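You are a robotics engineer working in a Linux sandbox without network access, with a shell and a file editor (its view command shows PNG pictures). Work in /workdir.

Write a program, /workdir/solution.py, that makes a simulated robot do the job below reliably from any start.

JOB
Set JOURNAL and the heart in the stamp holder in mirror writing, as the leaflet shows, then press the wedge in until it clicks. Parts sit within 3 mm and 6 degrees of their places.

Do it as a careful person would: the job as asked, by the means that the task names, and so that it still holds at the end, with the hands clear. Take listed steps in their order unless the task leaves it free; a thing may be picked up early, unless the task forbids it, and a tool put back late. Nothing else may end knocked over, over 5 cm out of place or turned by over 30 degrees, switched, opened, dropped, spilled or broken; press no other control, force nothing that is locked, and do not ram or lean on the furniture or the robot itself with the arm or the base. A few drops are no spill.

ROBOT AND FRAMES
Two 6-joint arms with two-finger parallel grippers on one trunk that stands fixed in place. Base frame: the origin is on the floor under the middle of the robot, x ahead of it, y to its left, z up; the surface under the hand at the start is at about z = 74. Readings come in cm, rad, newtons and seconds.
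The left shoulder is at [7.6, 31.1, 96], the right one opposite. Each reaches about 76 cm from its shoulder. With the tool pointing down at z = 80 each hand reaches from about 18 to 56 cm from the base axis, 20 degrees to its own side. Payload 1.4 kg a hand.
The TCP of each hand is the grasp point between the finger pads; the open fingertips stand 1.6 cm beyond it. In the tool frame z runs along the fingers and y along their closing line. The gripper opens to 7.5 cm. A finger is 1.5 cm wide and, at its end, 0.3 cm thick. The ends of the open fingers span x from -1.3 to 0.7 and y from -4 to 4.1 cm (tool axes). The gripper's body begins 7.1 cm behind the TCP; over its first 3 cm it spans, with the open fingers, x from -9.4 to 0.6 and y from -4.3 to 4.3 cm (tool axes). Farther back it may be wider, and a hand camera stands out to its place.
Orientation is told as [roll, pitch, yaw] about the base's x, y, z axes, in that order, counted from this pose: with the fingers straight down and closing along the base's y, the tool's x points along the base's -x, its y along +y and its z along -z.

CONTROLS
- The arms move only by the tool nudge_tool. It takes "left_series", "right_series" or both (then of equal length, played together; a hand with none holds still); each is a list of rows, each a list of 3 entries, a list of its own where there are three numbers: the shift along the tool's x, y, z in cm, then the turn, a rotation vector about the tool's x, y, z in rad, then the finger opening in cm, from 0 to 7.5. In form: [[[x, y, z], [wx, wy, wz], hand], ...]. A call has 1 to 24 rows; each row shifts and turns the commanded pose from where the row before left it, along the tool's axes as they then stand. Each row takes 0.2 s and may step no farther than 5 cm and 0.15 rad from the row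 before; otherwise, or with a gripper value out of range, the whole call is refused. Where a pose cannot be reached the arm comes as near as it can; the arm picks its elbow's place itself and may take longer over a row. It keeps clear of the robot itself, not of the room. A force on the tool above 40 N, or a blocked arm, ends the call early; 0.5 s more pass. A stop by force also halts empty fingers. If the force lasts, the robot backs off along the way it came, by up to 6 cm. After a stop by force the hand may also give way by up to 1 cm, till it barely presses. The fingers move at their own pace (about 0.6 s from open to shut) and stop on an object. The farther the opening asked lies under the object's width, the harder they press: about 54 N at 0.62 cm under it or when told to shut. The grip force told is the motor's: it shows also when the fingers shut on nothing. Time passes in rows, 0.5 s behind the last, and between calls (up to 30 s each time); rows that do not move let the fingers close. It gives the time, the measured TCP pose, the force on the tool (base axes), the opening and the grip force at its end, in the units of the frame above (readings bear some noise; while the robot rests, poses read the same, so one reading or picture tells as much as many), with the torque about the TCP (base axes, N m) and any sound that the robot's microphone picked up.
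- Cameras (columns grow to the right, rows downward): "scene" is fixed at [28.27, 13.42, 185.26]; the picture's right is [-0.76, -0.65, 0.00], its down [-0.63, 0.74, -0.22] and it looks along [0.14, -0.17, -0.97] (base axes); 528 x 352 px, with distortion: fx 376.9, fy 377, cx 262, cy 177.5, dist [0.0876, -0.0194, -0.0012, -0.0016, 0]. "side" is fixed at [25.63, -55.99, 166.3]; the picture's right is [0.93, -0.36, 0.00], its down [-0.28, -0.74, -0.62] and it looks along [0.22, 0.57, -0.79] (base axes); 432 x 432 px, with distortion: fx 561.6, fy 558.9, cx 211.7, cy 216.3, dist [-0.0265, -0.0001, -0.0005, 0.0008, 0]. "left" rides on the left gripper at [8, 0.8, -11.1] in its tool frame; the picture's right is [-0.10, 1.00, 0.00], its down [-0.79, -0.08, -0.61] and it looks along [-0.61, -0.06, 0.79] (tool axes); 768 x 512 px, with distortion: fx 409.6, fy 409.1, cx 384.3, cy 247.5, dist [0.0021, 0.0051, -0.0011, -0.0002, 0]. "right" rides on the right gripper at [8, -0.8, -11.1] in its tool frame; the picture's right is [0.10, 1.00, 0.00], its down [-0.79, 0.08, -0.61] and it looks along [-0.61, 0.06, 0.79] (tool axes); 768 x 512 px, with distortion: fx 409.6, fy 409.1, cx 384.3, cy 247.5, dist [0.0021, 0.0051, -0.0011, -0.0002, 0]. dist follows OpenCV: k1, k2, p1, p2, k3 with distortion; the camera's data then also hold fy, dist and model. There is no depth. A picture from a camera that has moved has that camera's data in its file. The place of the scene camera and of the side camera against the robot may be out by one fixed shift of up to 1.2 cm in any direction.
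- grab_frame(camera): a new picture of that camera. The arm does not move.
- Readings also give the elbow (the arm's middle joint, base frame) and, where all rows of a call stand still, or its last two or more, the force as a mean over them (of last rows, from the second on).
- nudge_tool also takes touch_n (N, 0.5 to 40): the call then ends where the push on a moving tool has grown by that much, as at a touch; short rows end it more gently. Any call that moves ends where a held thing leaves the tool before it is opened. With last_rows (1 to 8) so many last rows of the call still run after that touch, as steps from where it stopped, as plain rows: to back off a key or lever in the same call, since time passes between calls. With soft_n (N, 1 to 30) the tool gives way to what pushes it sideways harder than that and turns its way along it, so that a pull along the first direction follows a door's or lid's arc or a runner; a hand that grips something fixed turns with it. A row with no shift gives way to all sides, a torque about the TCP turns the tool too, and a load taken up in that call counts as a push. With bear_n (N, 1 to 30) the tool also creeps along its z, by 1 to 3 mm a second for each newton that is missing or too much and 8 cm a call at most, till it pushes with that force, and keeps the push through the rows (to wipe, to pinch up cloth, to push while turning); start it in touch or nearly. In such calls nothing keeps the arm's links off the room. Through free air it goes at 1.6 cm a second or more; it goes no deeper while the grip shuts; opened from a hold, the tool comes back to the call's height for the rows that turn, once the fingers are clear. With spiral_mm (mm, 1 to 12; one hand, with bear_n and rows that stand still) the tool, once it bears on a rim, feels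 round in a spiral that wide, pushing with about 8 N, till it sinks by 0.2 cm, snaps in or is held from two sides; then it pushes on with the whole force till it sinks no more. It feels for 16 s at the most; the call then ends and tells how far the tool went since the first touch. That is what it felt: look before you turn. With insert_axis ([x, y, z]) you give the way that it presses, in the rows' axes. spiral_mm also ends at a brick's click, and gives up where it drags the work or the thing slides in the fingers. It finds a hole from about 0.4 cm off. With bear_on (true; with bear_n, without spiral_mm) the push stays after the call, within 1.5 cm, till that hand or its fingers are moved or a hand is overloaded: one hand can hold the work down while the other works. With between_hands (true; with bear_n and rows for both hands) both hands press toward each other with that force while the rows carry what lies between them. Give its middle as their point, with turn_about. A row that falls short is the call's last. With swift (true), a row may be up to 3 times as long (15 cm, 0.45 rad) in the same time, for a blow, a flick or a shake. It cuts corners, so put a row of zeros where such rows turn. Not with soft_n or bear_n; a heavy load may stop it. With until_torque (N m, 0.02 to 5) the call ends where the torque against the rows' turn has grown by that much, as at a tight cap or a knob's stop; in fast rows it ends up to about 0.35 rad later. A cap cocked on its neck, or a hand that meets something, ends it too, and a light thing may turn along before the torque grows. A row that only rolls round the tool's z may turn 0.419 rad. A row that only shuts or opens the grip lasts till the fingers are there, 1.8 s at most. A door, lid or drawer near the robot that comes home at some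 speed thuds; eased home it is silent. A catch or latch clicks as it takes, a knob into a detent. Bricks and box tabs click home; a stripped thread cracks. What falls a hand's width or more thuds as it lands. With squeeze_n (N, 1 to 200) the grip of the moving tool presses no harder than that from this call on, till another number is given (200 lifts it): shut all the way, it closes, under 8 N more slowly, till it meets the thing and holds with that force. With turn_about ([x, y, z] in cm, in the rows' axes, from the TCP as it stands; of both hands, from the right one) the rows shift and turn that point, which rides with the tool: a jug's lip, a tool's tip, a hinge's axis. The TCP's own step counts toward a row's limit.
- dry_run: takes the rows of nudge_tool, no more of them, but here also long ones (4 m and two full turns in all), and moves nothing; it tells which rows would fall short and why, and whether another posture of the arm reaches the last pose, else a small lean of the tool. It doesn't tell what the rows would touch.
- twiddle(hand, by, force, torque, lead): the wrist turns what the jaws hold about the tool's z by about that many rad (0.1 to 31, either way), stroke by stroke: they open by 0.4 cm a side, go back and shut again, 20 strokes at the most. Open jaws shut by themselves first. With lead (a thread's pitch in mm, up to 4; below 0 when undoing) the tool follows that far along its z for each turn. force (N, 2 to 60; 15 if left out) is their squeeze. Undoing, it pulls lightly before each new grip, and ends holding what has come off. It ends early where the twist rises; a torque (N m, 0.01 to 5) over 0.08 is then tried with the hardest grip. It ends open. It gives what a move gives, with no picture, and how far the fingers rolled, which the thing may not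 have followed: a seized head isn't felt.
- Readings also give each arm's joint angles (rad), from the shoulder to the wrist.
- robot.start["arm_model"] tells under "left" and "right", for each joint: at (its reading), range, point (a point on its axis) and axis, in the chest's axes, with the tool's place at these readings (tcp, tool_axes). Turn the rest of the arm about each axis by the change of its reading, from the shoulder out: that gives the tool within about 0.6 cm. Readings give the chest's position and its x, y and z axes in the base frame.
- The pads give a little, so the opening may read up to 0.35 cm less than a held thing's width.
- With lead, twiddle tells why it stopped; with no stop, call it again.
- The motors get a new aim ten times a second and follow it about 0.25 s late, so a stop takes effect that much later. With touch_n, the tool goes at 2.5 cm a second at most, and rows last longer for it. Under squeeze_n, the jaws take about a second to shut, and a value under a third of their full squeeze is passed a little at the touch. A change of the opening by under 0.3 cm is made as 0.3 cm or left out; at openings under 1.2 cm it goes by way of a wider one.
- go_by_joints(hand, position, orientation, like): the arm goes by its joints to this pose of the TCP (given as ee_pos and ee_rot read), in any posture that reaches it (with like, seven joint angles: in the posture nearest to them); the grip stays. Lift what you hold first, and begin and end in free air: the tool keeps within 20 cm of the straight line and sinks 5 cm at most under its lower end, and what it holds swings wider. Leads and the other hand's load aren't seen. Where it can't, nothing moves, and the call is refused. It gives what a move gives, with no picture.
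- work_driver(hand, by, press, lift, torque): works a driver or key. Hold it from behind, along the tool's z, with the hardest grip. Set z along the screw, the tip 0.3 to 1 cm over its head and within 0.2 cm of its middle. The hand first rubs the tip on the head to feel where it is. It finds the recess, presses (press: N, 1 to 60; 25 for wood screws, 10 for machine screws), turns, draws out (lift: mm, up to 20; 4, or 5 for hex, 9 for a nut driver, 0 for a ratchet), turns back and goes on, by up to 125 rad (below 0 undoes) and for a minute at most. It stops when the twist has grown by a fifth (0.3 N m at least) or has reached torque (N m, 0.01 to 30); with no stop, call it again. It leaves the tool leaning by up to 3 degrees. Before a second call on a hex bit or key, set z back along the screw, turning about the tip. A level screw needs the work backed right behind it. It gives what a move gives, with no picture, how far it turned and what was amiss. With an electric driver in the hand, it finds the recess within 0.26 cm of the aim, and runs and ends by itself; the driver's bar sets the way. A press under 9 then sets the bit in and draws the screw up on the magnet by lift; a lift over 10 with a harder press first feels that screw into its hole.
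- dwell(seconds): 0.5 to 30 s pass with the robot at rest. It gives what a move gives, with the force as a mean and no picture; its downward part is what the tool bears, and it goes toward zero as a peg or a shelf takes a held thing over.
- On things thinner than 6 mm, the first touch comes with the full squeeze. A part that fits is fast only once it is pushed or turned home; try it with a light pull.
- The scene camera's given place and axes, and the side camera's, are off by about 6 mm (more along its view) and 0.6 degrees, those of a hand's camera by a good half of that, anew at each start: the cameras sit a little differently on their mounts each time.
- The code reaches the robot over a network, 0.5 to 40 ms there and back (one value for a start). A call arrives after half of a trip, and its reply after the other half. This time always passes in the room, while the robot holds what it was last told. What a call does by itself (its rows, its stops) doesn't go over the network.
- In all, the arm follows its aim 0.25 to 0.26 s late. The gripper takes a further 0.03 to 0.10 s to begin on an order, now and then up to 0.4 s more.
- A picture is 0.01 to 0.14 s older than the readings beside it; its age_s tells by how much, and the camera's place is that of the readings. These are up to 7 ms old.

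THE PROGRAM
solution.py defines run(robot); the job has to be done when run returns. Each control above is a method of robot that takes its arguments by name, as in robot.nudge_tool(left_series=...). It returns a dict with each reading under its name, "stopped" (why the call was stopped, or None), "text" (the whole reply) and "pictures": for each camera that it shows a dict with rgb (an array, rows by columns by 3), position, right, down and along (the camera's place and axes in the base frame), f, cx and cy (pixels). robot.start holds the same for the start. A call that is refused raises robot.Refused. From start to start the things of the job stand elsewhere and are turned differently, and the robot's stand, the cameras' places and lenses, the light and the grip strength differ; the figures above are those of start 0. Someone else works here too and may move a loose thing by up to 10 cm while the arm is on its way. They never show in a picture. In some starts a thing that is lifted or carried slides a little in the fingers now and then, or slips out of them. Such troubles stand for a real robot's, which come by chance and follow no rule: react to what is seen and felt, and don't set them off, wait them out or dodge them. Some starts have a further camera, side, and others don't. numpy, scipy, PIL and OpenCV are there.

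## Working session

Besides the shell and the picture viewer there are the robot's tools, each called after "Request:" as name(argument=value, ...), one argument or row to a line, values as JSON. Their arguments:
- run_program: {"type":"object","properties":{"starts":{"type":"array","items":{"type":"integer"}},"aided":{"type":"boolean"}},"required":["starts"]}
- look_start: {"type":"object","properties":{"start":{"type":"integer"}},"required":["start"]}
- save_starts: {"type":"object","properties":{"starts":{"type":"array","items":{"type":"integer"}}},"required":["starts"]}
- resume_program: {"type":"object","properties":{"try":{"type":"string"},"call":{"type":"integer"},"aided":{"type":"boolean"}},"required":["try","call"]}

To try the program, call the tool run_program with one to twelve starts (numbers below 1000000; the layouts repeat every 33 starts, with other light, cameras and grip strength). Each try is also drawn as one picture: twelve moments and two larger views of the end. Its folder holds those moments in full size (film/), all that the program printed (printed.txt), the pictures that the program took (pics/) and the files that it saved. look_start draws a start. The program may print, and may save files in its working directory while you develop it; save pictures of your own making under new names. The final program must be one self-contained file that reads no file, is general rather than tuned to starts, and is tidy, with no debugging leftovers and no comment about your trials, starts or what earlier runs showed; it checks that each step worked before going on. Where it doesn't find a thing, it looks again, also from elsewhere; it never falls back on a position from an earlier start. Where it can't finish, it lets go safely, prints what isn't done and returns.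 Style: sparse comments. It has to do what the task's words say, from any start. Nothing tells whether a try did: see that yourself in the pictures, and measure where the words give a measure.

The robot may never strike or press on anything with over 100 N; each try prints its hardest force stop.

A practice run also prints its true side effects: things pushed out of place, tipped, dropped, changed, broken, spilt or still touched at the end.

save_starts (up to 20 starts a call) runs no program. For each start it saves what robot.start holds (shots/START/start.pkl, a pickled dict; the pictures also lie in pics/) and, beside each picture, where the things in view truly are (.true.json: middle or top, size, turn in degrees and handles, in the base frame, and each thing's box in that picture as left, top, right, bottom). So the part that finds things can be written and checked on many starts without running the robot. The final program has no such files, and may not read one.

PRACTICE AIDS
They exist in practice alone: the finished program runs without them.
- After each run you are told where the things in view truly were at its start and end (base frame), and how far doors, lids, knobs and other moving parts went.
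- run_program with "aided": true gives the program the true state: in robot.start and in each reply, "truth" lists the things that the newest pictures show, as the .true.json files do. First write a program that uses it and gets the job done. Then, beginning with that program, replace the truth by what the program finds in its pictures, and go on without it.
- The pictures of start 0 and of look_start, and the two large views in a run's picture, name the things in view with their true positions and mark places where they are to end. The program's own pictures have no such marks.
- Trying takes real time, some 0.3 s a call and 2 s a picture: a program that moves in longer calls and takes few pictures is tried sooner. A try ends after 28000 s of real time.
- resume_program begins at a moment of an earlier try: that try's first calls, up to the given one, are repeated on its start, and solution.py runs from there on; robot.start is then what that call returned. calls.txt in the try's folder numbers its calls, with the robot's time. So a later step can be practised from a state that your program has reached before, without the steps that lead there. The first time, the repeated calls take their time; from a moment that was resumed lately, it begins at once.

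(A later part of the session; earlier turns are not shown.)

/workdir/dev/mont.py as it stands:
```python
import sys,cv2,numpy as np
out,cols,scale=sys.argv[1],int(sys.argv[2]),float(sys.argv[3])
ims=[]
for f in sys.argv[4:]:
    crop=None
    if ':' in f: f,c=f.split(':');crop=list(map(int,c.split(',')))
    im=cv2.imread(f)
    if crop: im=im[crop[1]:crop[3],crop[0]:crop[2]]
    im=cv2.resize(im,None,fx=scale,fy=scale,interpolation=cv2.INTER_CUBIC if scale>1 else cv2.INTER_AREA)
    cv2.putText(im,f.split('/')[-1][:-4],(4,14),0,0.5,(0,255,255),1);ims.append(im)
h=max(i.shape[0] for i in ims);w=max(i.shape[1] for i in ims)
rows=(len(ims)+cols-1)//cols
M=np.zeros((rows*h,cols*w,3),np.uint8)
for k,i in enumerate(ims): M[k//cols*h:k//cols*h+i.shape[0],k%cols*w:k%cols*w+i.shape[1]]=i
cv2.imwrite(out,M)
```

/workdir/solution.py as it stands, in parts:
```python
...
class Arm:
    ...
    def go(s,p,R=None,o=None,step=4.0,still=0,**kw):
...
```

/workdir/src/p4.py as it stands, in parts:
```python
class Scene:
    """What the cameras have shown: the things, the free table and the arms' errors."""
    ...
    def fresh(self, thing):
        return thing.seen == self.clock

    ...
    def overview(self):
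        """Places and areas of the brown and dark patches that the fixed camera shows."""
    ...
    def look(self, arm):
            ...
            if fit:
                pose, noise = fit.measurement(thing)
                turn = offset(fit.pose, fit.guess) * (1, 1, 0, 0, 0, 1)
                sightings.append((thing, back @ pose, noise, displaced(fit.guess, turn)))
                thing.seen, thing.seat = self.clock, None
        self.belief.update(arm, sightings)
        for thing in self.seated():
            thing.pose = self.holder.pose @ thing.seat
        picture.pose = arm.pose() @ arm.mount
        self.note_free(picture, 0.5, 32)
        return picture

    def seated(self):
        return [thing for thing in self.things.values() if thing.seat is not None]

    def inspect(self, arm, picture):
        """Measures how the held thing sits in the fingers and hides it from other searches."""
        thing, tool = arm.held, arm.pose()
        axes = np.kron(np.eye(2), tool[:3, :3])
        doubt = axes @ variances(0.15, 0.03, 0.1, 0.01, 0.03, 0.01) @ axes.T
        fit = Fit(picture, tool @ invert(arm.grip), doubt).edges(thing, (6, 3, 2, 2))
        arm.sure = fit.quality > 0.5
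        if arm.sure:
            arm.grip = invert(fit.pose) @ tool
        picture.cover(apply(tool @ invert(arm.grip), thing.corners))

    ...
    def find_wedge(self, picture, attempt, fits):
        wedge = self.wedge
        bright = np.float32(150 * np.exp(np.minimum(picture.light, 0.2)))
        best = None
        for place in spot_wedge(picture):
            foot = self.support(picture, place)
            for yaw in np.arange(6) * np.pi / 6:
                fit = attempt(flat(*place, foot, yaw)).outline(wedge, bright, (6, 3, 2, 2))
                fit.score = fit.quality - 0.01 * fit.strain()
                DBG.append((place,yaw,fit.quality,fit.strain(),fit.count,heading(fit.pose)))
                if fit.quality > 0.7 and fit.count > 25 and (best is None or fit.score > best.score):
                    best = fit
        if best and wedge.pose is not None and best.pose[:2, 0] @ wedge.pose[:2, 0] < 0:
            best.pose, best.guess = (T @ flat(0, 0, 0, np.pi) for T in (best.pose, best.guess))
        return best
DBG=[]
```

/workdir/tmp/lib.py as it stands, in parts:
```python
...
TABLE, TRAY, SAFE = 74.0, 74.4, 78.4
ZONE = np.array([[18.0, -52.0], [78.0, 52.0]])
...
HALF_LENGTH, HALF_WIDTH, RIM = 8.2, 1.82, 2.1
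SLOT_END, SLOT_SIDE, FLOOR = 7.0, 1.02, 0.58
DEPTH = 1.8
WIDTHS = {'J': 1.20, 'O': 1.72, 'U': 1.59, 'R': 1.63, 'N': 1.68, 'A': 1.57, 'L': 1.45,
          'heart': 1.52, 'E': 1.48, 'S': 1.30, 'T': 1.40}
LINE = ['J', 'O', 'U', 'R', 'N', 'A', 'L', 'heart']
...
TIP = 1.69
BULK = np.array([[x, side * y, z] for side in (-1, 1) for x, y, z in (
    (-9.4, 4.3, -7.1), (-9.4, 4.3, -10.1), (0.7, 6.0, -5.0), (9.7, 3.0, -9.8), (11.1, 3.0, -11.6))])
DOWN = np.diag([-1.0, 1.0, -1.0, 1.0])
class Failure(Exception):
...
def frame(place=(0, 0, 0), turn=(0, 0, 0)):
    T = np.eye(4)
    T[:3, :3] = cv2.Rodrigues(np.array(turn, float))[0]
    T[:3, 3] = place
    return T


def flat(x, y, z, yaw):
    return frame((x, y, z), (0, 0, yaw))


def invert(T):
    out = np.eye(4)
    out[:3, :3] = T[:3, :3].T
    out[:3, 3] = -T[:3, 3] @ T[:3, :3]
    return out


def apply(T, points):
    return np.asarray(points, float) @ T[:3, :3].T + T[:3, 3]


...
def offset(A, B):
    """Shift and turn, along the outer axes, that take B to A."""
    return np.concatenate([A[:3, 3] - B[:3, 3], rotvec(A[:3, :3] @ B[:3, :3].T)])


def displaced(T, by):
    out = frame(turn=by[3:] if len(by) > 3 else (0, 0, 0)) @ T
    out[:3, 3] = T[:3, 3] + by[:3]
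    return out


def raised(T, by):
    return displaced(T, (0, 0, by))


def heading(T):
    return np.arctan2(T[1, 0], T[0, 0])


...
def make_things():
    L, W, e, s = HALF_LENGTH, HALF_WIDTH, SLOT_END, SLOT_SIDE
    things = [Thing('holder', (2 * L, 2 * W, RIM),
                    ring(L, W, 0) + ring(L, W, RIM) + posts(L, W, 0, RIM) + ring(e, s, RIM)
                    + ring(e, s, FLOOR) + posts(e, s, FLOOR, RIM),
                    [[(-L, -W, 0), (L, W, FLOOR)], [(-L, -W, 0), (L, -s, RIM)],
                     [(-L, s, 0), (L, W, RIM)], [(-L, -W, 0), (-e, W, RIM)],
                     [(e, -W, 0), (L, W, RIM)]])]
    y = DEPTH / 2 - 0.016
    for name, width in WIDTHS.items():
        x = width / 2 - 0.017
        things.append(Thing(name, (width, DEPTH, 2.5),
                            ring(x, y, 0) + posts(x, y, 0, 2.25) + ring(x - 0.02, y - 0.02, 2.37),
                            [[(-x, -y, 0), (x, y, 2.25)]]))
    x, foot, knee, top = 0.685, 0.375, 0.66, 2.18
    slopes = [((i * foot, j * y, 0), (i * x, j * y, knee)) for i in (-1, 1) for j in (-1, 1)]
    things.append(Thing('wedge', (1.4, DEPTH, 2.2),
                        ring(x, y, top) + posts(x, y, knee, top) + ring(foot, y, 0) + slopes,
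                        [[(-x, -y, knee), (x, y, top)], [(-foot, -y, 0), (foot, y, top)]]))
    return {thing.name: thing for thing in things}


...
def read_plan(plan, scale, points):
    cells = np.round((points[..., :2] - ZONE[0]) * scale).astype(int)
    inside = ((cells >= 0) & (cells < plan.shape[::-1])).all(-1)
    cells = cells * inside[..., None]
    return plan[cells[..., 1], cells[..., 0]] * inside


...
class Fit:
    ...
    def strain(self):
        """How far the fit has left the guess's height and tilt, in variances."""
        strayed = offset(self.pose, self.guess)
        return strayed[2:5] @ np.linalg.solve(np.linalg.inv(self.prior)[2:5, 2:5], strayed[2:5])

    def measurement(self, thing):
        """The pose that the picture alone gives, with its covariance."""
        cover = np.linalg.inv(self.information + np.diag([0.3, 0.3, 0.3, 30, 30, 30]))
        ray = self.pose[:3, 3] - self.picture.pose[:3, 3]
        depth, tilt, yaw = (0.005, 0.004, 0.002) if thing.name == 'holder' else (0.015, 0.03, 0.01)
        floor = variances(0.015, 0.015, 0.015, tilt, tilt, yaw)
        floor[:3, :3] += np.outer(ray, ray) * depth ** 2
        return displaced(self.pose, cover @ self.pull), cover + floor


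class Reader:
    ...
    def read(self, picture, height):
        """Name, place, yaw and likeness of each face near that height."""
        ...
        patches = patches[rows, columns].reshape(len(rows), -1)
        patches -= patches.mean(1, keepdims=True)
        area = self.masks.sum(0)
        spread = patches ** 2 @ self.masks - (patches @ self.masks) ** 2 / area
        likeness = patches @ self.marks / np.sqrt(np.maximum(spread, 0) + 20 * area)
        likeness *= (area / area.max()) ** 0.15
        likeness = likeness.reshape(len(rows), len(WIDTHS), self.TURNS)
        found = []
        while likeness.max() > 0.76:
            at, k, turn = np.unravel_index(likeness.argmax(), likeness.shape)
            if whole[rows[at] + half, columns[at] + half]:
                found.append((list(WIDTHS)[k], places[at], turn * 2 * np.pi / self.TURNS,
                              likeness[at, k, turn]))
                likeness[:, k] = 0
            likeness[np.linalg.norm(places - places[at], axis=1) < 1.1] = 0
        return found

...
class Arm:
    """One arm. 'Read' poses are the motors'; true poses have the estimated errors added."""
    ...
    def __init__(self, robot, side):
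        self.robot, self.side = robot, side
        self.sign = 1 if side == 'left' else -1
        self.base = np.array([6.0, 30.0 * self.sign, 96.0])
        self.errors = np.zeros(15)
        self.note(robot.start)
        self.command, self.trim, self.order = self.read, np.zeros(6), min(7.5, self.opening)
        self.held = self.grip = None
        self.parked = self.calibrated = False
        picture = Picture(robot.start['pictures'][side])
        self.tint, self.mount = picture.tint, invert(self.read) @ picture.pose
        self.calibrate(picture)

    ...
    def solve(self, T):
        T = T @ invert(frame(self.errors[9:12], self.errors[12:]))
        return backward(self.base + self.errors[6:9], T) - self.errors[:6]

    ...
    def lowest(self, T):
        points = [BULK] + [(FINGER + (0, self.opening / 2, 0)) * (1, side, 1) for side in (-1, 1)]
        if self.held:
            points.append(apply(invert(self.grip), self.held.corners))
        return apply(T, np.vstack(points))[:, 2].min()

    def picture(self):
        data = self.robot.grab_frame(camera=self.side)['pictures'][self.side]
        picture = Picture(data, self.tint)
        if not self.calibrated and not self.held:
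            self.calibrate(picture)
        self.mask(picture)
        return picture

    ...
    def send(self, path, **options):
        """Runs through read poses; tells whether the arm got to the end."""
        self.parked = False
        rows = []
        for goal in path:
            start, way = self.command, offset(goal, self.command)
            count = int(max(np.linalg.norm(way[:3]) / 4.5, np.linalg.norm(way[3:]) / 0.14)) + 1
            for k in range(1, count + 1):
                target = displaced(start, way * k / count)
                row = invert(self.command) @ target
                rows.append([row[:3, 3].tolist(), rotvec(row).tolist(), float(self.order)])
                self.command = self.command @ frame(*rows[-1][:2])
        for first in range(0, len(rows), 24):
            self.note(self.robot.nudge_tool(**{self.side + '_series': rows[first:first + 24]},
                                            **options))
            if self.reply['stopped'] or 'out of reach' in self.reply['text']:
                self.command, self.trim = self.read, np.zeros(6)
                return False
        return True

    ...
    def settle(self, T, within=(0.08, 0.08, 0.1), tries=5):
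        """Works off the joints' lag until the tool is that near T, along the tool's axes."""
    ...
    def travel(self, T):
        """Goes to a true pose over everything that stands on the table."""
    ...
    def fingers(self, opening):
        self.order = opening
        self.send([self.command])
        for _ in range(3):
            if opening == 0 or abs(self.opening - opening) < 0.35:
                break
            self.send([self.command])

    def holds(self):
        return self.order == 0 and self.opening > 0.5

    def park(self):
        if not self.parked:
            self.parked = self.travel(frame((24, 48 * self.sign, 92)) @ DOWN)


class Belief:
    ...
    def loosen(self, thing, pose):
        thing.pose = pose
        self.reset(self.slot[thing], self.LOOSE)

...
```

View /workdir/tmp/a.png

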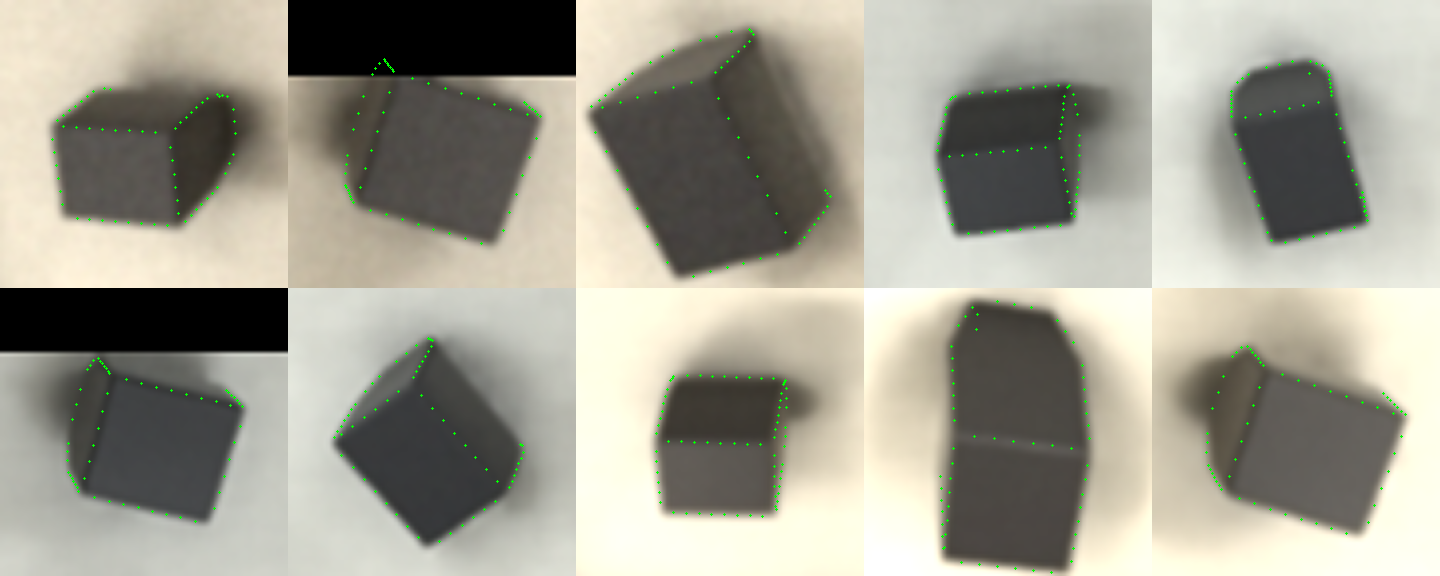

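```bash
cd /workdir; python - <<'E'
p='/workdir/src/p4.py';s=open(p).read()
s=s.replace("                DBG.append((place,yaw,fit.quality,fit.strain(),fit.count,heading(fit.pose)))\n","").replace("DBG=[]\n","")
s=s.replace('''        arm.sure = fit.quality > 0.5
''','''        arm.sure = fit.quality > 0.5
        dbg('  hand', thing.name, fit.quality, fit.count, offset(invert(tool) @ fit.pose, invert(arm.grip)))
''')
s=s.replace('''        picture.pose = arm.pose() @ arm.mount
        self.note_free''','''        picture.pose = arm.pose() @ arm.mount
        dbg(' look', arm.side, ' '.join(f'{t.name[:2]}{f.quality:.1f}' for t, f in fits.items() if f), [t.name for t in self.seated() if self.fresh(t)], 'w', arm.errors[9:12])
        self.note_free''')
s=s.replace('''    def seated(self):''','''    def room(self, moved):
        """Distance of each table cell from whatever is in the way of the thing that is moved."""
        free = np.uint8(self.free > 0.5)
        free = cv2.morphologyEx(free, cv2.MORPH_CLOSE, np.ones((3, 3), np.uint8))
        for thing in sorted(self.things.values(), key=lambda thing: thing is not moved):
            if thing.pose is not None:
                cells = (apply(thing.pose, thing.corners)[:, :2] - ZONE[0]) * self.GRID
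                hull = cv2.convexHull(cells.round().astype(np.int32))
                cv2.fillConvexPoly(free, hull, int(thing is moved))
                if thing is moved:
                    cv2.polylines(free, [hull], True, 1, 3 * self.GRID)
        free[:, 0] = free[:, -1] = free[0] = free[-1] = 0
        return cv2.distanceTransform(free, cv2.DIST_L2, 5) / self.GRID

    def seated(self):''')
open(p,'w').write(s)
p='/workdir/src/p2.py';s=open(p).read()
s=s.replace("x, foot, knee, top = 0.685, 0.375, 0.66, 2.18","x, y, foot, knee, top = 0.675, 0.872, 0.37, 0.66, 2.17")
s=s.replace("while likeness.max() > 0.76","while likeness.max() > 0.79")
s=s.replace("""        depth, tilt, yaw = (0.005, 0.004, 0.002) if thing.name == 'holder' else (0.015, 0.03, 0.01)
""","""        depth, tilt, yaw = {'holder': (0.005, 0.004, 0.002), 'wedge': (0.04, 0.06, 0.02)}.get(
            thing.name, (0.015, 0.03, 0.01))
""")
open(p,'w').write(s)
p='/workdir/src/p3.py';s=open(p).read()
s=s.replace("self.parked = self.calibrated = False","self.parked = self.calibrated = self.sure = False")
s=s.replace("""                self.command, self.trim = self.read, np.zeros(6)
                return False
""","""                dbg('STOP', self.reply['stopped'], self.reply['text'][:300])
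                self.command, self.trim = self.read, np.zeros(6)
                return False
""")
open(p,'w').write(s)
E
cat > src/p5.py <<'E'


class Grip:
    """A way to hold a thing: the tool's pose in the thing's frame and the jaws' openings."""

    def __init__(self, arm, tool, span, cost):
        self.arm, self.tool, self.span, self.cost = arm, tool, span, cost
        self.opening = None


def leaning(yaw, tilt, pad):
    """Tool pose with the middle of the pads at a point; a positive tilt lowers the camera."""
    return (flat(*pad, yaw) @ DOWN @ frame(turn=(0, -tilt, 0))) @ frame((0.1, 0, -1.0))


def finger_points(opening):
    return np.array([[x, side * (opening / 2 + y), z]
                     for z, back, thick in ((TIP, -0.47, 0.28), (1.0, -1.1, 0.4), (0.3, -1.7, 0.52),
                                            (-0.6, -2.5, 0.68), (-1.7, -3.5, 1.0))
                     for x in np.linspace(back, 0.62, 5) for y in (0, thick) for side in (-1, 1)])


class Job:
    STANDOFF = frame((1.4, 0, -7.4))

    def __init__(self, robot):
        self.robot = robot
        self.arms = [Arm(robot, side) for side in ('left', 'right')]
        self.scene = Scene(robot, self.arms)
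        self.things, self.holder, self.wedge = self.scene.things, self.scene.holder, self.scene.wedge
        self.todo = ['set ' + name for name in LINE] + ['press the wedge in']

    def use(self, arm):
        for other in self.arms:
            if other is not arm:
                other.park()

    def nearer(self, place):
        return min(self.arms, key=lambda arm: np.linalg.norm(arm.base[:2] - place[:2]))

    def view(self, arm, place, distance=23, roll=None):
        """Looks down on a place as steeply as the arm can."""
        point = np.append(place[:2], TRAY + 1.5)
        azimuth = np.arctan2(*(point - arm.base)[1::-1])
        ray = np.array([-0.74, 0, 0.67])
        options = []
        for yaw, lean, pitch, more in itertools.product(
                np.arange(-4, 5) * 0.4, (0, 0.25, 0.5, 0.75), (0, 0.2, 0.4), (0, 4, 9, 15)):
            T = (frame(turn=(0, 0, azimuth)) @ frame(turn=(0, -lean, 0)) @ flat(0, 0, 0, yaw)
                 @ DOWN @ frame(turn=(0, pitch, 0)))
            T[:3, 3] = point - T[:3, :3] @ (arm.mount[:3, 3] + (distance + more) * ray)
            if arm.leeway(T) > 0.1 and T[0, 3] > 22 and arm.lowest(T) > SAFE + 1.5:
                turn = 0.1 * np.abs(arm.solve(T) - arm.joints).max() if roll is None else abs(yaw - roll)
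                options.append((np.arccos(-T[2, :3] @ ray) ** 2 + 0.04 * more + 0.4 * turn, T))
        if options:
            self.use(arm)
            arm.order = 7.5
            arm.travel(min(options, key=lambda option: option[0])[1])
            self.scene.look(arm)

    def survey(self):
        """Looks at each tray from several sides, which also shows the arms' errors."""
        for arm in self.arms:
            arm.park()
        marks = self.scene.overview()
        dbg('marks', [(p.round(), round(a)) for p, a in marks])
        for arm in self.arms:
            small = [place for place, area in marks if area < 25 and self.nearer(place) is arm]
            middle = np.median(small, axis=0) if len(small) > 2 else np.array([49, 23 * arm.sign])
            for roll in (0, 1.2 * arm.sign, -1.2 * arm.sign):
                self.view(arm, middle, 25, roll)
                known = [thing.pose[:2, 3] for thing in self.things.values()
                         if thing is not self.holder and thing.pose is not None
                         and np.linalg.norm(thing.pose[:2, 3] - middle) < 17]
                if known:
                    middle = np.mean(known, axis=0)

    def find(self, thing):
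        """Looks for a thing where it was, then at unexplained patches, then all over."""
        def places():
            if thing.pose is not None:
                yield thing.middle()[:2], 22
            for arm in self.arms:
                arm.park()
            others = [other.middle()[:2] for other in self.things.values()
                      if other is not thing and other.pose is not None]
            size = 70 if thing is self.holder else 5
            for place, area in sorted(self.scene.overview(), key=lambda m: abs(np.log(m[1] / size)))[:20]:
                if size / 6 < area < size * 6 and all(np.linalg.norm(place - p) > 2.5 for p in others):
                    yield place, 22
            for y, x in itertools.product((34, 17, 0, -17, -34), (30, 47, 64)):
                yield np.array([x, y]), 27

        for place, distance in places():
            dbg('find', thing.name, place)
            for roll in (None, 1.2, -1.2)[:3 if distance < 25 else 1]:
                self.view(self.nearer(place), place, distance, roll)
                if self.scene.fresh(thing):
                    return
        raise Failure(f'cannot find the {thing.name}')

    def clear(self, T, opening, thing):
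        """Whether the hand at this pose stays off the table and the other things."""
        if apply(T, BULK)[:, 2].min() < TRAY + 2.9:
            return False
        points = apply(T, finger_points(opening))
        for other in self.things.values():
            if other is not thing and other.pose is not None:
                local = apply(invert(other.pose), points)[:, None]
                gap = np.maximum(other.boxes[:, 0] - local, local - other.boxes[:, 1]).max(2)
                if gap.min() < 0.15:
                    return False
        return True

    def usable(self, grip, thing, pose):
        """Whether the grip can be made or undone with the thing at this pose."""
        T, arm = pose @ grip.tool, grip.arm
        if min(arm.leeway(P) for P in (T, raised(T, 2.5), T @ self.STANDOFF)) < 0.03:
            return None
        for play in (1.6, 1.1, 0.7):
            if self.clear(T, grip.span + play, thing):
                return grip.span + play
        return None

    def setting_grips(self, thing):
        """Upright grips that leave the side towards the red end free of the fingers."""
        width, _, top = thing.size
        for arm in self.arms:
            if thing is self.wedge:
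                for yaw in (0, np.pi):
                    yield Grip(arm, flat(0, 0, top - 1.0 + TIP, yaw) @ DOWN @ frame((0.05, 0, 0)), DEPTH, 0)
            else:
                for yaw, back in ((0, 1.3), (np.pi, 0.72)):
                    yield Grip(arm, flat(width / 2 - back, 0, top - 1.1 + TIP, yaw) @ DOWN, DEPTH, 0)

    def moving_grips(self, thing, pose):
        """Any firm grips, leaning ones too."""
        tilts = (0, 0.2, 0.35, 0.5, 0.6, 0.68, 0.74, 0.8)
        for arm, tilt, turn in itertools.product(self.arms, tilts, (0, np.pi)):
            if thing is self.holder:
                for x in (0, -2.5, 2.5, -5, 5, -7.2, 7.2):
                    yield Grip(arm, leaning(turn, tilt, (x, 0, 1.45)), 2 * HALF_WIDTH,
                               tilt + abs(x) / 12)
                for x in (-7.6, 7.6) if tilt > 0.45 else ():
                    tool = leaning(turn + np.pi / 2, tilt, (x, 0, 0))
                    tip = apply(tool, (0.6, 0, TIP))
                    yield Grip(arm, displaced(tool, (0, -tip[1], RIM - 0.72 - tip[2])),
                               HALF_LENGTH - SLOT_END, tilt + 2)
            else:
                for across, span in ((0, DEPTH), (np.pi / 2, thing.size[0])):
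                    yield Grip(arm, leaning(turn + across, tilt, (0, 0, thing.size[2] - 0.7)), span, tilt)

    def choose(self, thing, pose, grips):
        """The usable ones of these grips, the easiest first."""
        usable = []
        for grip in grips:
            grip.opening = self.usable(grip, thing, pose)
            if grip.opening:
                leeway = grip.arm.leeway(pose @ grip.tool)
                grip.cost += max(0, 0.25 - leeway) + 0.5 * (grip.span + 1.6 - grip.opening)
                grip.cost += 0.1 * (grip.arm is not self.nearer(pose[:3, 3]))
                usable.append(grip)
        return sorted(usable, key=lambda grip: grip.cost)

    def fits(self, thing, pose, room, margin):
        line = np.linspace(-1, 1, 9)[:, None] * (max(0, thing.size[0] - thing.size[1]) / 2, 0, 0)
        return read_plan(room, Scene.GRID, apply(pose, line)).min() > margin

    def resting_places(self, thing, near):
        """Free poses on the table, those near a given place first."""
        room = self.scene.room(thing)
        spots = np.array(list(itertools.product(np.arange(25, 56, 2.0), np.arange(-42, 43, 2.0))))
        free = read_plan(room, Scene.GRID, spots)
        cost = np.linalg.norm(spots - near[:2], axis=1) - 3 * np.minimum(free, 6)
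        for spot in [spots[k] for k in np.argsort(cost) if free[k] > 3.4][:120]:
            poses = [flat(*spot, TABLE, yaw) for yaw in np.arange(24) * np.pi / 12]
            yield [pose for pose in poses if self.fits(thing, pose, room, 3.4)]

    def detour(self, thing, near, onward):
        """A grip and a resting place from which the thing can be taken in a better way."""
        grips = self.choose(thing, thing.pose, self.moving_grips(thing, thing.pose))
        for grip in grips[:12]:
            for poses in self.resting_places(thing, near):
                options = []
                for pose in poses:
                    if self.usable(grip, thing, pose):
                        then = onward(pose)
                        if then:
                            leeway = min(grip.arm.leeway(pose @ grip.tool), 0.4)
                            turn = abs(grip.arm.solve(pose @ grip.tool)[5]
                                       - grip.arm.solve(thing.pose @ grip.tool)[5])
                            options.append((then.cost - leeway + 0.05 * turn, pose))
                if options:
                    return grip, min(options, key=lambda option: option[0])[1]
        raise Failure(f'cannot get hold of the {thing.name}')

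    def pick(self, thing, grip):
        """Takes the thing; false if it is not where it was expected or was missed."""
        arm, scene = grip.arm, self.scene
        expected = thing.pose
        dbg('PICK', thing.name, arm.side, thing.pose[:3, 3], heading(thing.pose), 'tilt', np.arccos(-grip.tool[2, 2]), 'span', grip.span, 'at', grip.tool[:3, 3])
        self.use(arm)
        arm.order = min(7.5, grip.span + 3.2)
        arm.travel(thing.pose @ grip.tool @ self.STANDOFF)
        scene.look(arm)
        if not scene.fresh(thing):
            self.find(thing)
            return False
        moved = offset(thing.pose, expected)
        if (np.linalg.norm(moved[:3]) > 1.5 or np.linalg.norm(moved[3:]) > 0.2
                or arm.leeway(thing.pose @ grip.tool) < 0):
            return False
        T = thing.pose @ grip.tool
        arm.order = grip.opening
        near = T @ frame((0.3, 0, -2.3))
        arm.line(near, 1.5)
        arm.settle(near, (0.2, 0.15, 0.3), 3)
        if not arm.line(T, 0.7):
            return False
        arm.settle(T, (0.1, 0.15, 0.12), 4)
        dbg(' at grip', (invert(T) @ arm.pose())[:3, 3])
        if np.linalg.norm(offset(T, arm.pose())[:3]) > 0.6:
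            arm.line(T @ self.STANDOFF, 1.5)
            return False
        before = arm.pose()
        arm.fingers(0)
        dbg(' shut', arm.opening, (invert(T) @ arm.pose())[:3, 3])
        scene.belief.loosen(thing, thing.pose)
        if abs(arm.opening - grip.span + 0.1) > 0.3:
            arm.fingers(grip.opening)
            arm.line(T @ self.STANDOFF, 1.5)
            return False
        # The jaws centre the thing and square it; along them it stays where it was.
        slip = offset(invert(before) @ thing.pose, invert(grip.tool)) * (1, 0, 1, 0, 1, 0)
        centre = invert(before) @ T
        slip[[0, 2]] = centre[[0, 2], 3]
        arm.held, arm.grip = thing, invert(frame(slip[:3], slip[3:]) @ invert(grip.tool))
        arm.release, arm.sure, thing.seat = grip.opening, True, None
        return True

    def lost(self, arm):
        """Notes where a thing has left the fingers, if it has."""
        if arm.held is None:
            return True
        if arm.holds():
            return False
        thing = arm.held
        place = thing.middle(arm.pose() @ invert(arm.grip))
        print(f'the {thing.name} slipped out of the fingers')
        self.scene.belief.loosen(thing, flat(*place[:2], TABLE, heading(arm.pose() @ invert(arm.grip))))
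        arm.held = None
        self.find(thing)
        return True

    def let_go(self, arm):
        thing = arm.held
        pose = arm.pose() @ invert(arm.grip)
        arm.fingers(arm.release)
        arm.held = None
        return thing, pose

    def put(self, arm, pose):
        """Sets the held thing down on the table."""
        dbg('PUT', arm.held.name, pose[:3, 3], heading(pose))
        arm.travel(raised(pose @ arm.grip, 2.2))
        if self.lost(arm):
            return
        self.scene.look(arm)
        T = raised(pose @ arm.grip, 0.05)
        arm.line(T, 0.6)
        arm.settle(T, (0.3, 0.3, 0.12), 3)
        if self.lost(arm):
            return
        thing, held = self.let_go(arm)
        self.scene.belief.loosen(thing, flat(*held[:2, 3], TABLE, heading(held)))
        arm.line(arm.pose() @ frame((0, 0, -2.5)), 0.8)
        arm.order = min(7.5, arm.order + 1.6)
        arm.line(T @ self.STANDOFF, 1.5)
        self.scene.look(arm)
        if not self.scene.fresh(thing):
            self.find(thing)

    def workable(self, pose):
        """Whether both hands can stand upright over the whole slot."""
        return all(arm.leeway(pose @ flat(x, 0, z, yaw) @ DOWN) > 0.15
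                   for arm, yaw in zip(self.arms, (0, np.pi)) for x in (-7, 7) for z in (4, 9))

    def bring_holder(self):
        holder = self.holder

        def direct(pose, grips):
            options = [(grip.cost + 0.3 * max(0, 0.3 - grip.arm.leeway(goal @ grip.tool)) + cost, grip, goal)
                       for grip in self.choose(holder, pose, grips)[:25] for cost, goal in goals
                       if self.usable(grip, holder, goal)]
            return min(options, key=lambda option: option[0])[1:] if options else (None, None)

        def onward(pose):
            return direct(pose, [grip for grip in self.moving_grips(holder, pose) if grip.cost == 0])[0]

        for _ in range(9):
            if holder.pose is None:
                self.find(holder)
            if self.workable(holder.pose):
                return
            room = self.scene.room(holder)
            goals = [(0.05 * np.hypot(x - 28, y) + abs(turn), flat(x, y, TABLE, turn - np.pi / 2))
                     for x in np.arange(24, 46, 2) for y in np.arange(-9, 10, 3) for turn in (-0.2, 0, 0.2)]
            goals = [(cost, goal) for cost, goal in sorted(goals, key=lambda goal: goal[0])
                     if self.fits(holder, goal, room, 3.6) and self.workable(goal)][:5]
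            if not goals:
                raise Failure('no room for the holder within reach')
            grip, goal = direct(holder.pose, self.moving_grips(holder, holder.pose))
            if grip is None or grip.cost > 2:
                first = self.detour(holder, goals[0][1][:3, 3], onward)
                if grip is None or first[0].cost < grip.cost - 1:
                    grip, goal = first
            if self.pick(holder, grip):
                self.put(grip.arm, goal)
        raise Failure('cannot bring the holder within reach')

    def seat_for(self, thing):
        """The thing's place in the holder's frame."""
        before = LINE[:LINE.index(thing.name)] if thing is not self.wedge else LINE
        end = SLOT_END - sum(WIDTHS[name] for name in before)
        x = (end - SLOT_END) / 2 if thing is self.wedge else end - thing.size[0] / 2
        return frame((x, 0, FLOOR))

    def sits(self, thing):
        if thing.seat is None:
            return False
        wrong = offset(thing.seat, self.seat_for(thing))
        dbg('sits', thing.name, wrong)
        return abs(wrong[0]) < 0.35 and np.linalg.norm(wrong[3:]) < 0.3

    def set_piece(self, thing):
        def direct(pose):
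            goal = self.holder.pose @ self.seat_for(thing)
            for grip in self.choose(thing, pose, self.setting_grips(thing)):
                goals = (goal, goal @ flat(0, 0, 0, np.pi))[:1 + (thing is self.wedge)]
                if any(min(grip.arm.leeway(raised(T @ grip.tool, z)) for z in (0, 5)) > 0.05 for T in goals):
                    return grip
            return None

        for _ in range(10):
            if thing.pose is None:
                self.find(thing)
            if self.sits(thing):
                return
            grip = direct(thing.pose)
            if grip:
                if self.pick(thing, grip):
                    self.insert(grip.arm, thing)
            else:
                near = 0.4 * thing.pose[:3, 3] + 0.6 * self.holder.pose[:3, 3]
                grip, rest = self.detour(thing, near, direct)
                if self.pick(thing, grip):
                    self.put(grip.arm, rest)
        raise Failure(f'cannot set the {thing.name}')

    def insert(self, arm, thing):
        """Lowers the held piece into the slot, slides it up to the others and lets go."""
        scene, holder = self.scene, self.holder
        seat = self.seat_for(thing)
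        if thing is self.wedge:
            turned = seat @ flat(0, 0, 0, np.pi)
            seat = max((seat, turned), key=lambda T: arm.leeway(holder.pose @ T @ arm.grip))
        gap = 0 if thing is self.wedge else 0.5

        def tool(back, height):
            return holder.pose @ displaced(seat, (-back, 0, height - FLOOR)) @ arm.grip

        def standing():
            return offset(invert(holder.pose) @ arm.pose() @ invert(arm.grip), seat) + (0, 0, FLOOR, 0, 0, 0)

        scene.belief.loosen(holder, holder.pose)
        arm.travel(tool(gap, RIM + 2.0))
        if self.lost(arm):
            return
        scene.look(arm)
        dbg('INSERT', thing.name, standing())
        for attempt in range(8):
            arm.line(tool(gap, RIM + 0.45), 0.6)
            for k in range(4):
                arm.settle(tool(gap, RIM + 0.45), (0.12, 0.05, 0.15), 5)
                if self.lost(arm):
                    return
                pre = standing()
                scene.look(arm)
                dbg('  hover', pre[:3], standing())
                if abs(standing()[1]) < 0.06 and abs(standing()[0] + gap) < 0.2:
                    break
            arm.line(tool(gap, RIM - 0.7), 0.3)
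            dbg('  down', standing(), arm.reply[arm.side + '_wrist_force'])
            if standing()[2] < RIM - 0.3:
                break
            scene.look(arm)
            dbg('  stuck', standing())
            scene.belief.loosen(holder, holder.pose)
        depth = max(FLOOR + 0.05, RIM + 0.22 - (arm.grip[2, 3] - TIP))
        arm.line(tool(gap, depth), 0.3)
        if gap:
            arm.line(tool(-0.15, depth), 0.2)
            arm.settle(tool(-0.15, depth), (0.1, 0.2, 0.15), 3)
        dbg('  slid', standing(), arm.reply[arm.side + '_wrist_force'])
        if self.lost(arm):
            return
        self.let_go(arm)
        thing.seat = seat
        scene.belief.loosen(holder, holder.pose)
        T = arm.pose()
        arm.line(raised(T, 1.6), 0.6)
        arm.order = 5.5
        arm.line(T @ self.STANDOFF, 1.5)
        scene.look(arm)

    def press(self):
        arm = self.arms[1]
        self.use(arm)
        seat = self.holder.pose @ self.seat_for(self.wedge)
        def tool(z):
            return seat @ flat(0, 0, z - FLOOR + TIP, np.pi) @ DOWN
        arm.order = 0
        arm.travel(tool(5.5))
        arm.settle(tool(5.5))
        self.scene.look(arm)
        seat = self.holder.pose @ self.seat_for(self.wedge)
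        for z in np.arange(4.4, -1.5, -0.4):
            ok = arm.line(tool(z), 0.2)
            dbg('press', z, (invert(self.holder.pose) @ arm.pose())[:3, 3] - (0, 0, TIP), arm.reply['right_wrist_force'], [l for l in arm.reply['text'].split('\n') if not l.startswith(('left', 'right', 'chest', 'time'))])
            if not ok or 'click' in arm.reply['text']:
                break
        arm.line(tool(6), 1.0)
        self.view(arm, self.holder.pose[:3, 3], 20)

    def work(self):
        self.survey()
        self.bring_holder()
        for name in LINE:
            self.set_piece(self.things[name])
            self.todo.pop(0)
        self.set_piece(self.wedge)
        self.press()
        self.todo.pop(0)


def run(robot):
    job = Job(robot)
    try:
        job.work()
    except (Failure, robot.Refused) as trouble:
        print('stopped:', trouble)
    for arm in job.arms:
        arm.park()
    print('not done: ' + ', '.join(job.todo) if job.todo else 'done')
E
cat > dev/shim.py <<'E'


import pickle as _pk, traceback as _tb, time as _tm
np.set_printoptions(suppress=True, precision=2, linewidth=200)
_LOG = []; _OUT = []
def dbg(*a):
    _OUT.append(f'{len(_LOG)-1:3d} ' + ' '.join(f'{x:.2f}' if isinstance(x, (float, np.floating)) else str(x) for x in a))
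    if _ECHO: print(_OUT[-1])
_ECHO = False
class _Rec:
    def __init__(s, r):
        s._r = r; s.start = r.start; s.Refused = r.Refused; _LOG.append(('start', {}, s._slim(r.start)))
    def _slim(s, x):
        x = dict(x)
        if x.get('pictures'): x['pictures'] = {k: {a: b for a, b in v.items() if a != 'rgb'} for k, v in x['pictures'].items()}
        return x
    def __getattr__(s, n):
        def f(**k):
            x = getattr(s._r, n)(**k); _LOG.append((n, k, s._slim(x))); return x
        return f
_run = run
def run(robot):
    t0 = _tm.time()
    try: _run(_Rec(robot))
    except Exception: print(_tb.format_exc()[-1200:])
    _pk.dump(_LOG, open('log.pkl', 'wb')); open('dbg.txt', 'w').write('\n'.join(_OUT) + '\n')
    print('calls', len(_LOG), 'real', round(_tm.time() - t0))
E
cat > dev/build.py <<'E'
import sys,re
src=''.join(open(f'/workdir/src/p{k}.py').read() for k in (1,2,3,4,5))
open('/workdir/tmp/lib.py','w').write(src+open('/workdir/dev/shim.py').read())
if 'final' in sys.argv: out=''.join(l for l in src.splitlines(True) if not re.match(r'\s*dbg\(',l) and not l.rstrip().endswith('#D'))
else: out=src+open('/workdir/dev/shim.py').read()+(open(sys.argv[1]).read() if len(sys.argv)>1 else '')
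compile(out,'solution.py','exec');open('/workdir/solution.py','w').write(out);print(len(out.splitlines()),'lines')
E
python dev/build.py
```

```text
1424 lines
```

Request:
run_program(
  starts=[8],
)

```text
start 8: the program ran to its end; ended at 515 s after 490 calls; force stops 2, the hardest at 40 N; side effects: none; picture: runs/010_start8/film.png
truly, at the start (base frame, cm): stamp holder middle [51.2, 0.3, 75.0], turned -165.0 degrees; letter j block middle [50.6, 14.1, 75.6], turned -89.0 degrees; letter o block middle [44.6, 14.0, 75.6], turned -89.0 degrees; letter u block middle [38.5, -11.0, 75.6], turned -99.0 degrees; letter r block middle [44.4, -11.9, 75.6], turned -99.0 degrees; letter n block middle [44.4, 19.5, 75.6], turned -89.0 degrees; letter a block middle [50.3, 25.1, 75.6], turned -89.0 degrees; letter l block middle [44.3, 25.0, 75.6], turned -89.0 degrees; heart block middle [37.6, -16.4, 75.6], turned -99.0 degrees; locking wedge middle [36.7, -21.8, 75.5], turned -99.0 degrees; white type tray middle [40.5, -16.9, 74.4], turned -99.0 degrees; grey type tray middle [47.4, 19.5, 74.4], turned -89.0 degrees; letter s block middle [43.5, -17.4, 75.6], turned -99.0 degrees; letter e block middle [50.4, 19.6, 75.6], turned -89.0 degrees; letter t block middle [42.6, -22.8, 75.6], turned -99.0 degrees
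truly, at the end (base frame, cm): stamp holder middle [30.2, -5.9, 75.0], turned -87.0 degrees; letter j block middle [30.5, -11.1, 75.6], turned -93.0 degrees; letter o block middle [30.3, -8.4, 75.9], turned -131.0 degrees; letter u block middle [30.2, -8.6, 78.0], turned -86.0 degrees; letter r block middle [39.0, -9.9, 75.6], turned -101.0 degrees; letter n block middle [44.4, 19.5, 75.6], turned -89.0 degrees; letter a block middle [50.3, 25.1, 75.6], turned -89.0 degrees; letter l block middle [44.3, 25.0, 75.6], turned -89.0 degrees; heart block middle [37.6, -16.4, 75.6], turned -99.0 degrees; locking wedge middle [36.7, -21.8, 75.5], turned -99.0 degrees; letter t block middle [42.6, -22.8, 75.6], turned -99.0 degrees; white type tray middle [40.5, -16.9, 74.4], turned -99.0 degrees; letter s block middle [43.5, -17.4, 75.6], turned -99.0 degrees; grey type tray middle [47.4, 19.5, 74.4], turned -89.0 degrees; letter e block middle [50.4, 19.6, 75.6], turned -89.0 degrees
stopped: cannot find the U
not done: set U, set R, set N, set A, set L, set heart, press the wedge in
calls 491 real 433
```

```bash
cd /workdir; head -110 runs/010_start8/dbg.txt | cut -c1-170
```

```text
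  3 marks [(array([ 33., -47.]), 14), (array([ 43., -24.]), 3), (array([ 44., -19.]), 3), (array([ 38., -18.]), 3), (array([ 45., -13.]), 3), (array([ 39., -12.]), 4), (a
  5  look left  [] w [0. 0. 0.]
  7  look left ho0.7 O0.8 N0.9 J0.8 [] w [ 0. -0. -0.]
 10  look left N0.8 L0.8 [] w [ 0.02 -0.    0.02]
 13  look right he0.8 S0.7 we1.0 [] w [-0.  0.  0.]
 15  look right ho0.8 he0.8 U0.9 S0.7 we0.9 [] w [ 0.   -0.03  0.  ]
 17  look right he0.7 we0.7 [] w [-0.01  0.02 -0.02]
 17 PICK holder right [51.6   0.84 73.98] -2.87 tilt 0.35 span 3.64 at [ 0.44 -0.    2.36]
 19  look right ho0.6 O0.9 [] w [ 0.05 -0.01  0.03]
 25  at grip [0.14 0.13 0.07]
 26  shut 3.54 [ 0.04 -0.    0.  ]
 26 PUT holder [28.  0. 74.] -1.57
 28   hand holder 0.54 221 [ 0.17 -0.01  0.01  0.01 -0.   -0.  ]
 28  look right  [] w [0. 0. 0.]
 33  look right ho0.6 [] w [ 0.01 -0.    0.02]
 33 PICK J left [50.7  14.93 74.4 ] -1.53 tilt 0.00 span 1.80 at [-0.7   0.    3.09]
 36  look left ho0.7 O0.9 N0.9 J1.0 E1.0 [] w [ 0.02 -0.03  0.03]
 41  at grip [-0.07 -0.14  0.11]
 42  shut 1.70 [-0.08 -0.06  0.11]
 44   hand J 0.90 20 [-0.2  -0.   -0.05 -0.01  0.02  0.01]
 44  look left ho0.9 U0.9 [] w [-0.    0.    0.03]
 44 INSERT J [-0.28 -0.04  3.43 -0.02  0.03 -0.  ]
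 48   hand J 0.60 20 [-0.01  0.    0.01 -0.    0.01  0.  ]
 48  look left U0.9 [] w [0.01 0.   0.02]
 48   hover [-0.62 -0.03  2.4 ] [-0.65 -0.03  2.38  0.    0.01 -0.  ]
 49   down [-0.25  0.16  1.96  0.01 -0.01  0.  ] [-0.6, -0.3, 0.9]
 50   hand J 0.85 20 [ 0.06 -0.   -0.11 -0.    0.    0.  ]
 50  look left U0.9 [] w [ 0.01 -0.    0.01]
 50   stuck [-0.33  0.15  2.06  0.01 -0.01 -0.  ]
 57   hand J 0.85 20 [-0.05  0.    0.08  0.   -0.   -0.  ]
 57  look left U0.8 [] w [0.02 0.   0.02]
 57   hover [-0.51  0.07  2.58] [-0.49  0.06  2.48 -0.   -0.    0.  ]
 60   hand J 0.90 20 [-0.01  0.    0.02  0.   -0.   -0.  ]
 60  look left U0.8 [] w [0.05 0.05 0.01]
 60   hover [-0.48 -0.06  2.61] [-0.53  0.02  2.58 -0.   -0.    0.  ]
 61   down [-0.14  0.19  2.12  0.01 -0.01  0.  ] [3.0, -5.5, -0.7]
 62   hand J 0.85 20 [-0.02  0.    0.03  0.    0.    0.  ]
 62  look left U0.8 [] w [0.07 0.05 0.03]
 62   stuck [-0.19  0.21  2.05  0.01 -0.01  0.  ]
 64   hand J 0.90 20 [-0.01  0.    0.01  0.   -0.    0.  ]
 64  look left U0.8 [] w [0.04 0.03 0.02]
 64   hover [-0.47  0.04  2.5 ] [-0.44  0.03  2.49  0.    0.   -0.  ]
 65   down [-0.16  0.23  2.15  0.01 -0.01 -0.  ] [0.1, 0.8, 0.7]
 66   hand J 0.85 20 [-0.01  0.    0.02  0.    0.   -0.  ]
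 66  look left U0.9 [] w [ 0.    0.02 -0.01]
 66   stuck [-0.11  0.23  2.16  0.01 -0.01 -0.  ]
 69   hand J 0.90 20 [ 0.01 -0.   -0.02  0.   -0.   -0.  ]
 69  look left U0.9 [] w [-0.01 -0.02  0.01]
 69   hover [-0.56  0.03  2.59] [-0.55 -0.02  2.58  0.   -0.   -0.  ]
 70   down [-0.07  0.28  2.34  0.01 -0.02  0.  ] [3.0, -5.3, -0.9]
 71   hand J 0.85 20 [-0.    0.    0.01  0.    0.   -0.  ]
 71  look left U0.9 [] w [-0.02 -0.02 -0.  ]
 71   stuck [-0.03  0.27  2.34  0.01 -0.02  0.  ]
 73   hand J 0.90 20 [ 0.01 -0.   -0.01  0.   -0.   -0.  ]
 73  look left U0.9 [] w [0.03 0.   0.03]
 73   hover [-0.43 -0.02  2.67] [-0.52 -0.    2.62  0.   -0.    0.  ]
 74   down [-0.11  0.27  2.32  0.01 -0.02  0.  ] [0.1, -0.2, 0.4]
 75   hand J 0.85 20 [-0.  0.  0.  0.  0. -0.]
 75  look left U0.9 [] w [-0.01  0.01 -0.01]
 75   stuck [-0.05  0.28  2.36  0.01 -0.02  0.  ]
 77   hand J 0.85 20 [-0. -0. -0. -0. -0.  0.]
 77  look left U0.9 [] w [-0.01 -0.02  0.01]
 77   hover [-0.53  0.04  2.6 ] [-0.53  0.    2.58 -0.   -0.   -0.  ]
 78   down [-0.15  0.31  2.27  0.01 -0.02  0.  ] [-3.1, 5.1, 1.3]
 79   hand J 0.85 20 [-0.   -0.    0.01  0.    0.   -0.  ]
 79  look left U0.9 [] w [-0.05 -0.04 -0.01]
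 79   stuck [-0.06  0.27  2.29  0.01 -0.02  0.  ]
 81   hand J 0.85 20 [ 0.  0. -0.  0.  0.  0.]
 81  look left U0.8 [] w [-0.01 -0.   -0.  ]
 81   hover [-0.46 -0.02  2.48] [-0.5   0.02  2.47 -0.    0.   -0.  ]
 82   down [-0.02  0.14  2.24  0.01 -0.02 -0.  ] [-1.5, 3.3, 1.5]
 83   hand J 0.85 20 [-0.01 -0.    0.01  0.    0.    0.  ]
 83  look left U0.8 [] w [ 0.03  0.06 -0.02]
 83   stuck [-0.06  0.25  2.25  0.01 -0.02  0.  ]
 85   hand J 0.85 20 [ 0.    0.   -0.01 -0.   -0.    0.  ]
 85  look left U0.9 [] w [0.03 0.03 0.01]
 85   hover [-0.46  0.02  2.54] [-0.49 -0.    2.51  0.    0.    0.  ]
 86   down [-0.05  0.28  2.3   0.01 -0.02  0.  ] [0.8, -0.5, 0.4]
 87   hand J 0.85 20 [-0.   -0.    0.01  0.    0.    0.  ]
 87  look left U0.9 [] w [-0.    0.02 -0.01]
 87   stuck [-0.01  0.28  2.31  0.01 -0.02 -0.  ]
 91   slid [ 0.1   0.02  1.04 -0.    0.    0.  ] [-0.5, 2.3, 0.7]
 95  look left ho0.6 U0.8 R0.8 S0.7 ['J'] w [-0.08 -0.08 -0.  ]
 95 sits J [-0.17  0.02 -0.01 -0.    0.    0.02]
 95 PICK O left [44.64 14.75 74.41] -1.53 tilt 0.00 span 1.80 at [-0.44  0.    3.09]
 97  look left ho0.8 O1.0 N0.9 E0.9 [] w [-0.01 -0.03 -0.02]
102  at grip [-0.01 -0.04  0.01]
103  shut 1.70 [-0.04 -0.03  0.04]
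105   hand O 0.96 26 [-0.01  0.   -0.2   0.   -0.04 -0.  ]
105  look left U0.8 [] w [ 0.    0.03 -0.01]
105 INSERT O [-0.43 -0.19  4.14 -0.01 -0.04 -0.  ]
112   hand O 0.92 26 [ 0.03  0.   -0.07  0.   -0.   -0.  ]
112  look left U0.9 [] w [-0.04  0.01 -0.03]
112   hover [-0.55 -0.01  3.74] [-0.51 -0.03  3.84 -0.   -0.   -0.  ]
113   down [-0.51  0.03  3.76  0.   -0.   -0.  ] [-1.4, 0.7, 16.3]
114   hand O 0.96 26 [ 0.    0.   -0.01 -0.   -0.   -0.  ]
114  look left U0.9 [] w [-0.04  0.   -0.04]
114   stuck [-0.48  0.03  3.79  0.   -0.   -0.  ]
121   hand O 0.96 25 [-0.05 -0.02  0.   -0.   -0.01 -0.  ]
121  look left ho0.9 U0.9 [] w [0.05 0.03 0.06]
121   hover [-0.37  0.14  2.02] [-1.54  0.    1.88 -0.01 -0.02  0.01]
127   hand O 0.96 25 [0.   0.02 0.   0.   0.   0.  ]
127  look left ho0.8 U0.9 [] w [-0.08 -0.05 -0.01]
127   hover [-0.32 -0.    2.64] [-1.45 -0.22  2.71  0.   -0.01  0.  ]
132   hand O 0.96 25 [ 0.    0.   -0.01 -0.   -0.   -0.  ]
132  look left ho0.7 U0.9 [] w [0.05 0.06 0.01]
132   hover [-0.55  0.01  2.69] [-1.42 -0.18  2.7  -0.    0.01 -0.  ]
138   hand O 0.96 25 [-0.  0.  0. -0.  0. -0.]
138  look left ho0.7 he0.8 U1.0 S0.8 [] w [ 0.03  0.04 -0.02]
138   hover [-0.11  0.26  2.68] [-1.41 -0.24  2.72  0.02 -0.02 -0.01]
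```

```bash
cd /workdir; P=runs/010_start8/pics; python dev/mont.py tmp/a.png 3 0.62 $P/005_left.png $P/007_left.png $P/010_left.png $P/044_left.png $P/048_left.png $P/112_left.png
```

```text
[ WARN:0@0.007] global loadsave.cpp:275 findDecoder imread_('runs/010_start8/pics/005_left.png'): can't open/read file: check file path/integrity
Traceback (most recent call last):
  File "/workdir/dev/mont.py", line 9, in <module>
    im=cv2.resize(im,None,fx=scale,fy=scale,interpolation=cv2.INTER_CUBIC if scale>1 else cv2.INTER_AREA)
cv2.error: OpenCV(4.12.0) /io/opencv/modules/imgproc/src/resize.cpp:4208: error: (-215:Assertion failed) !ssize.empty() in function 'resize'
```

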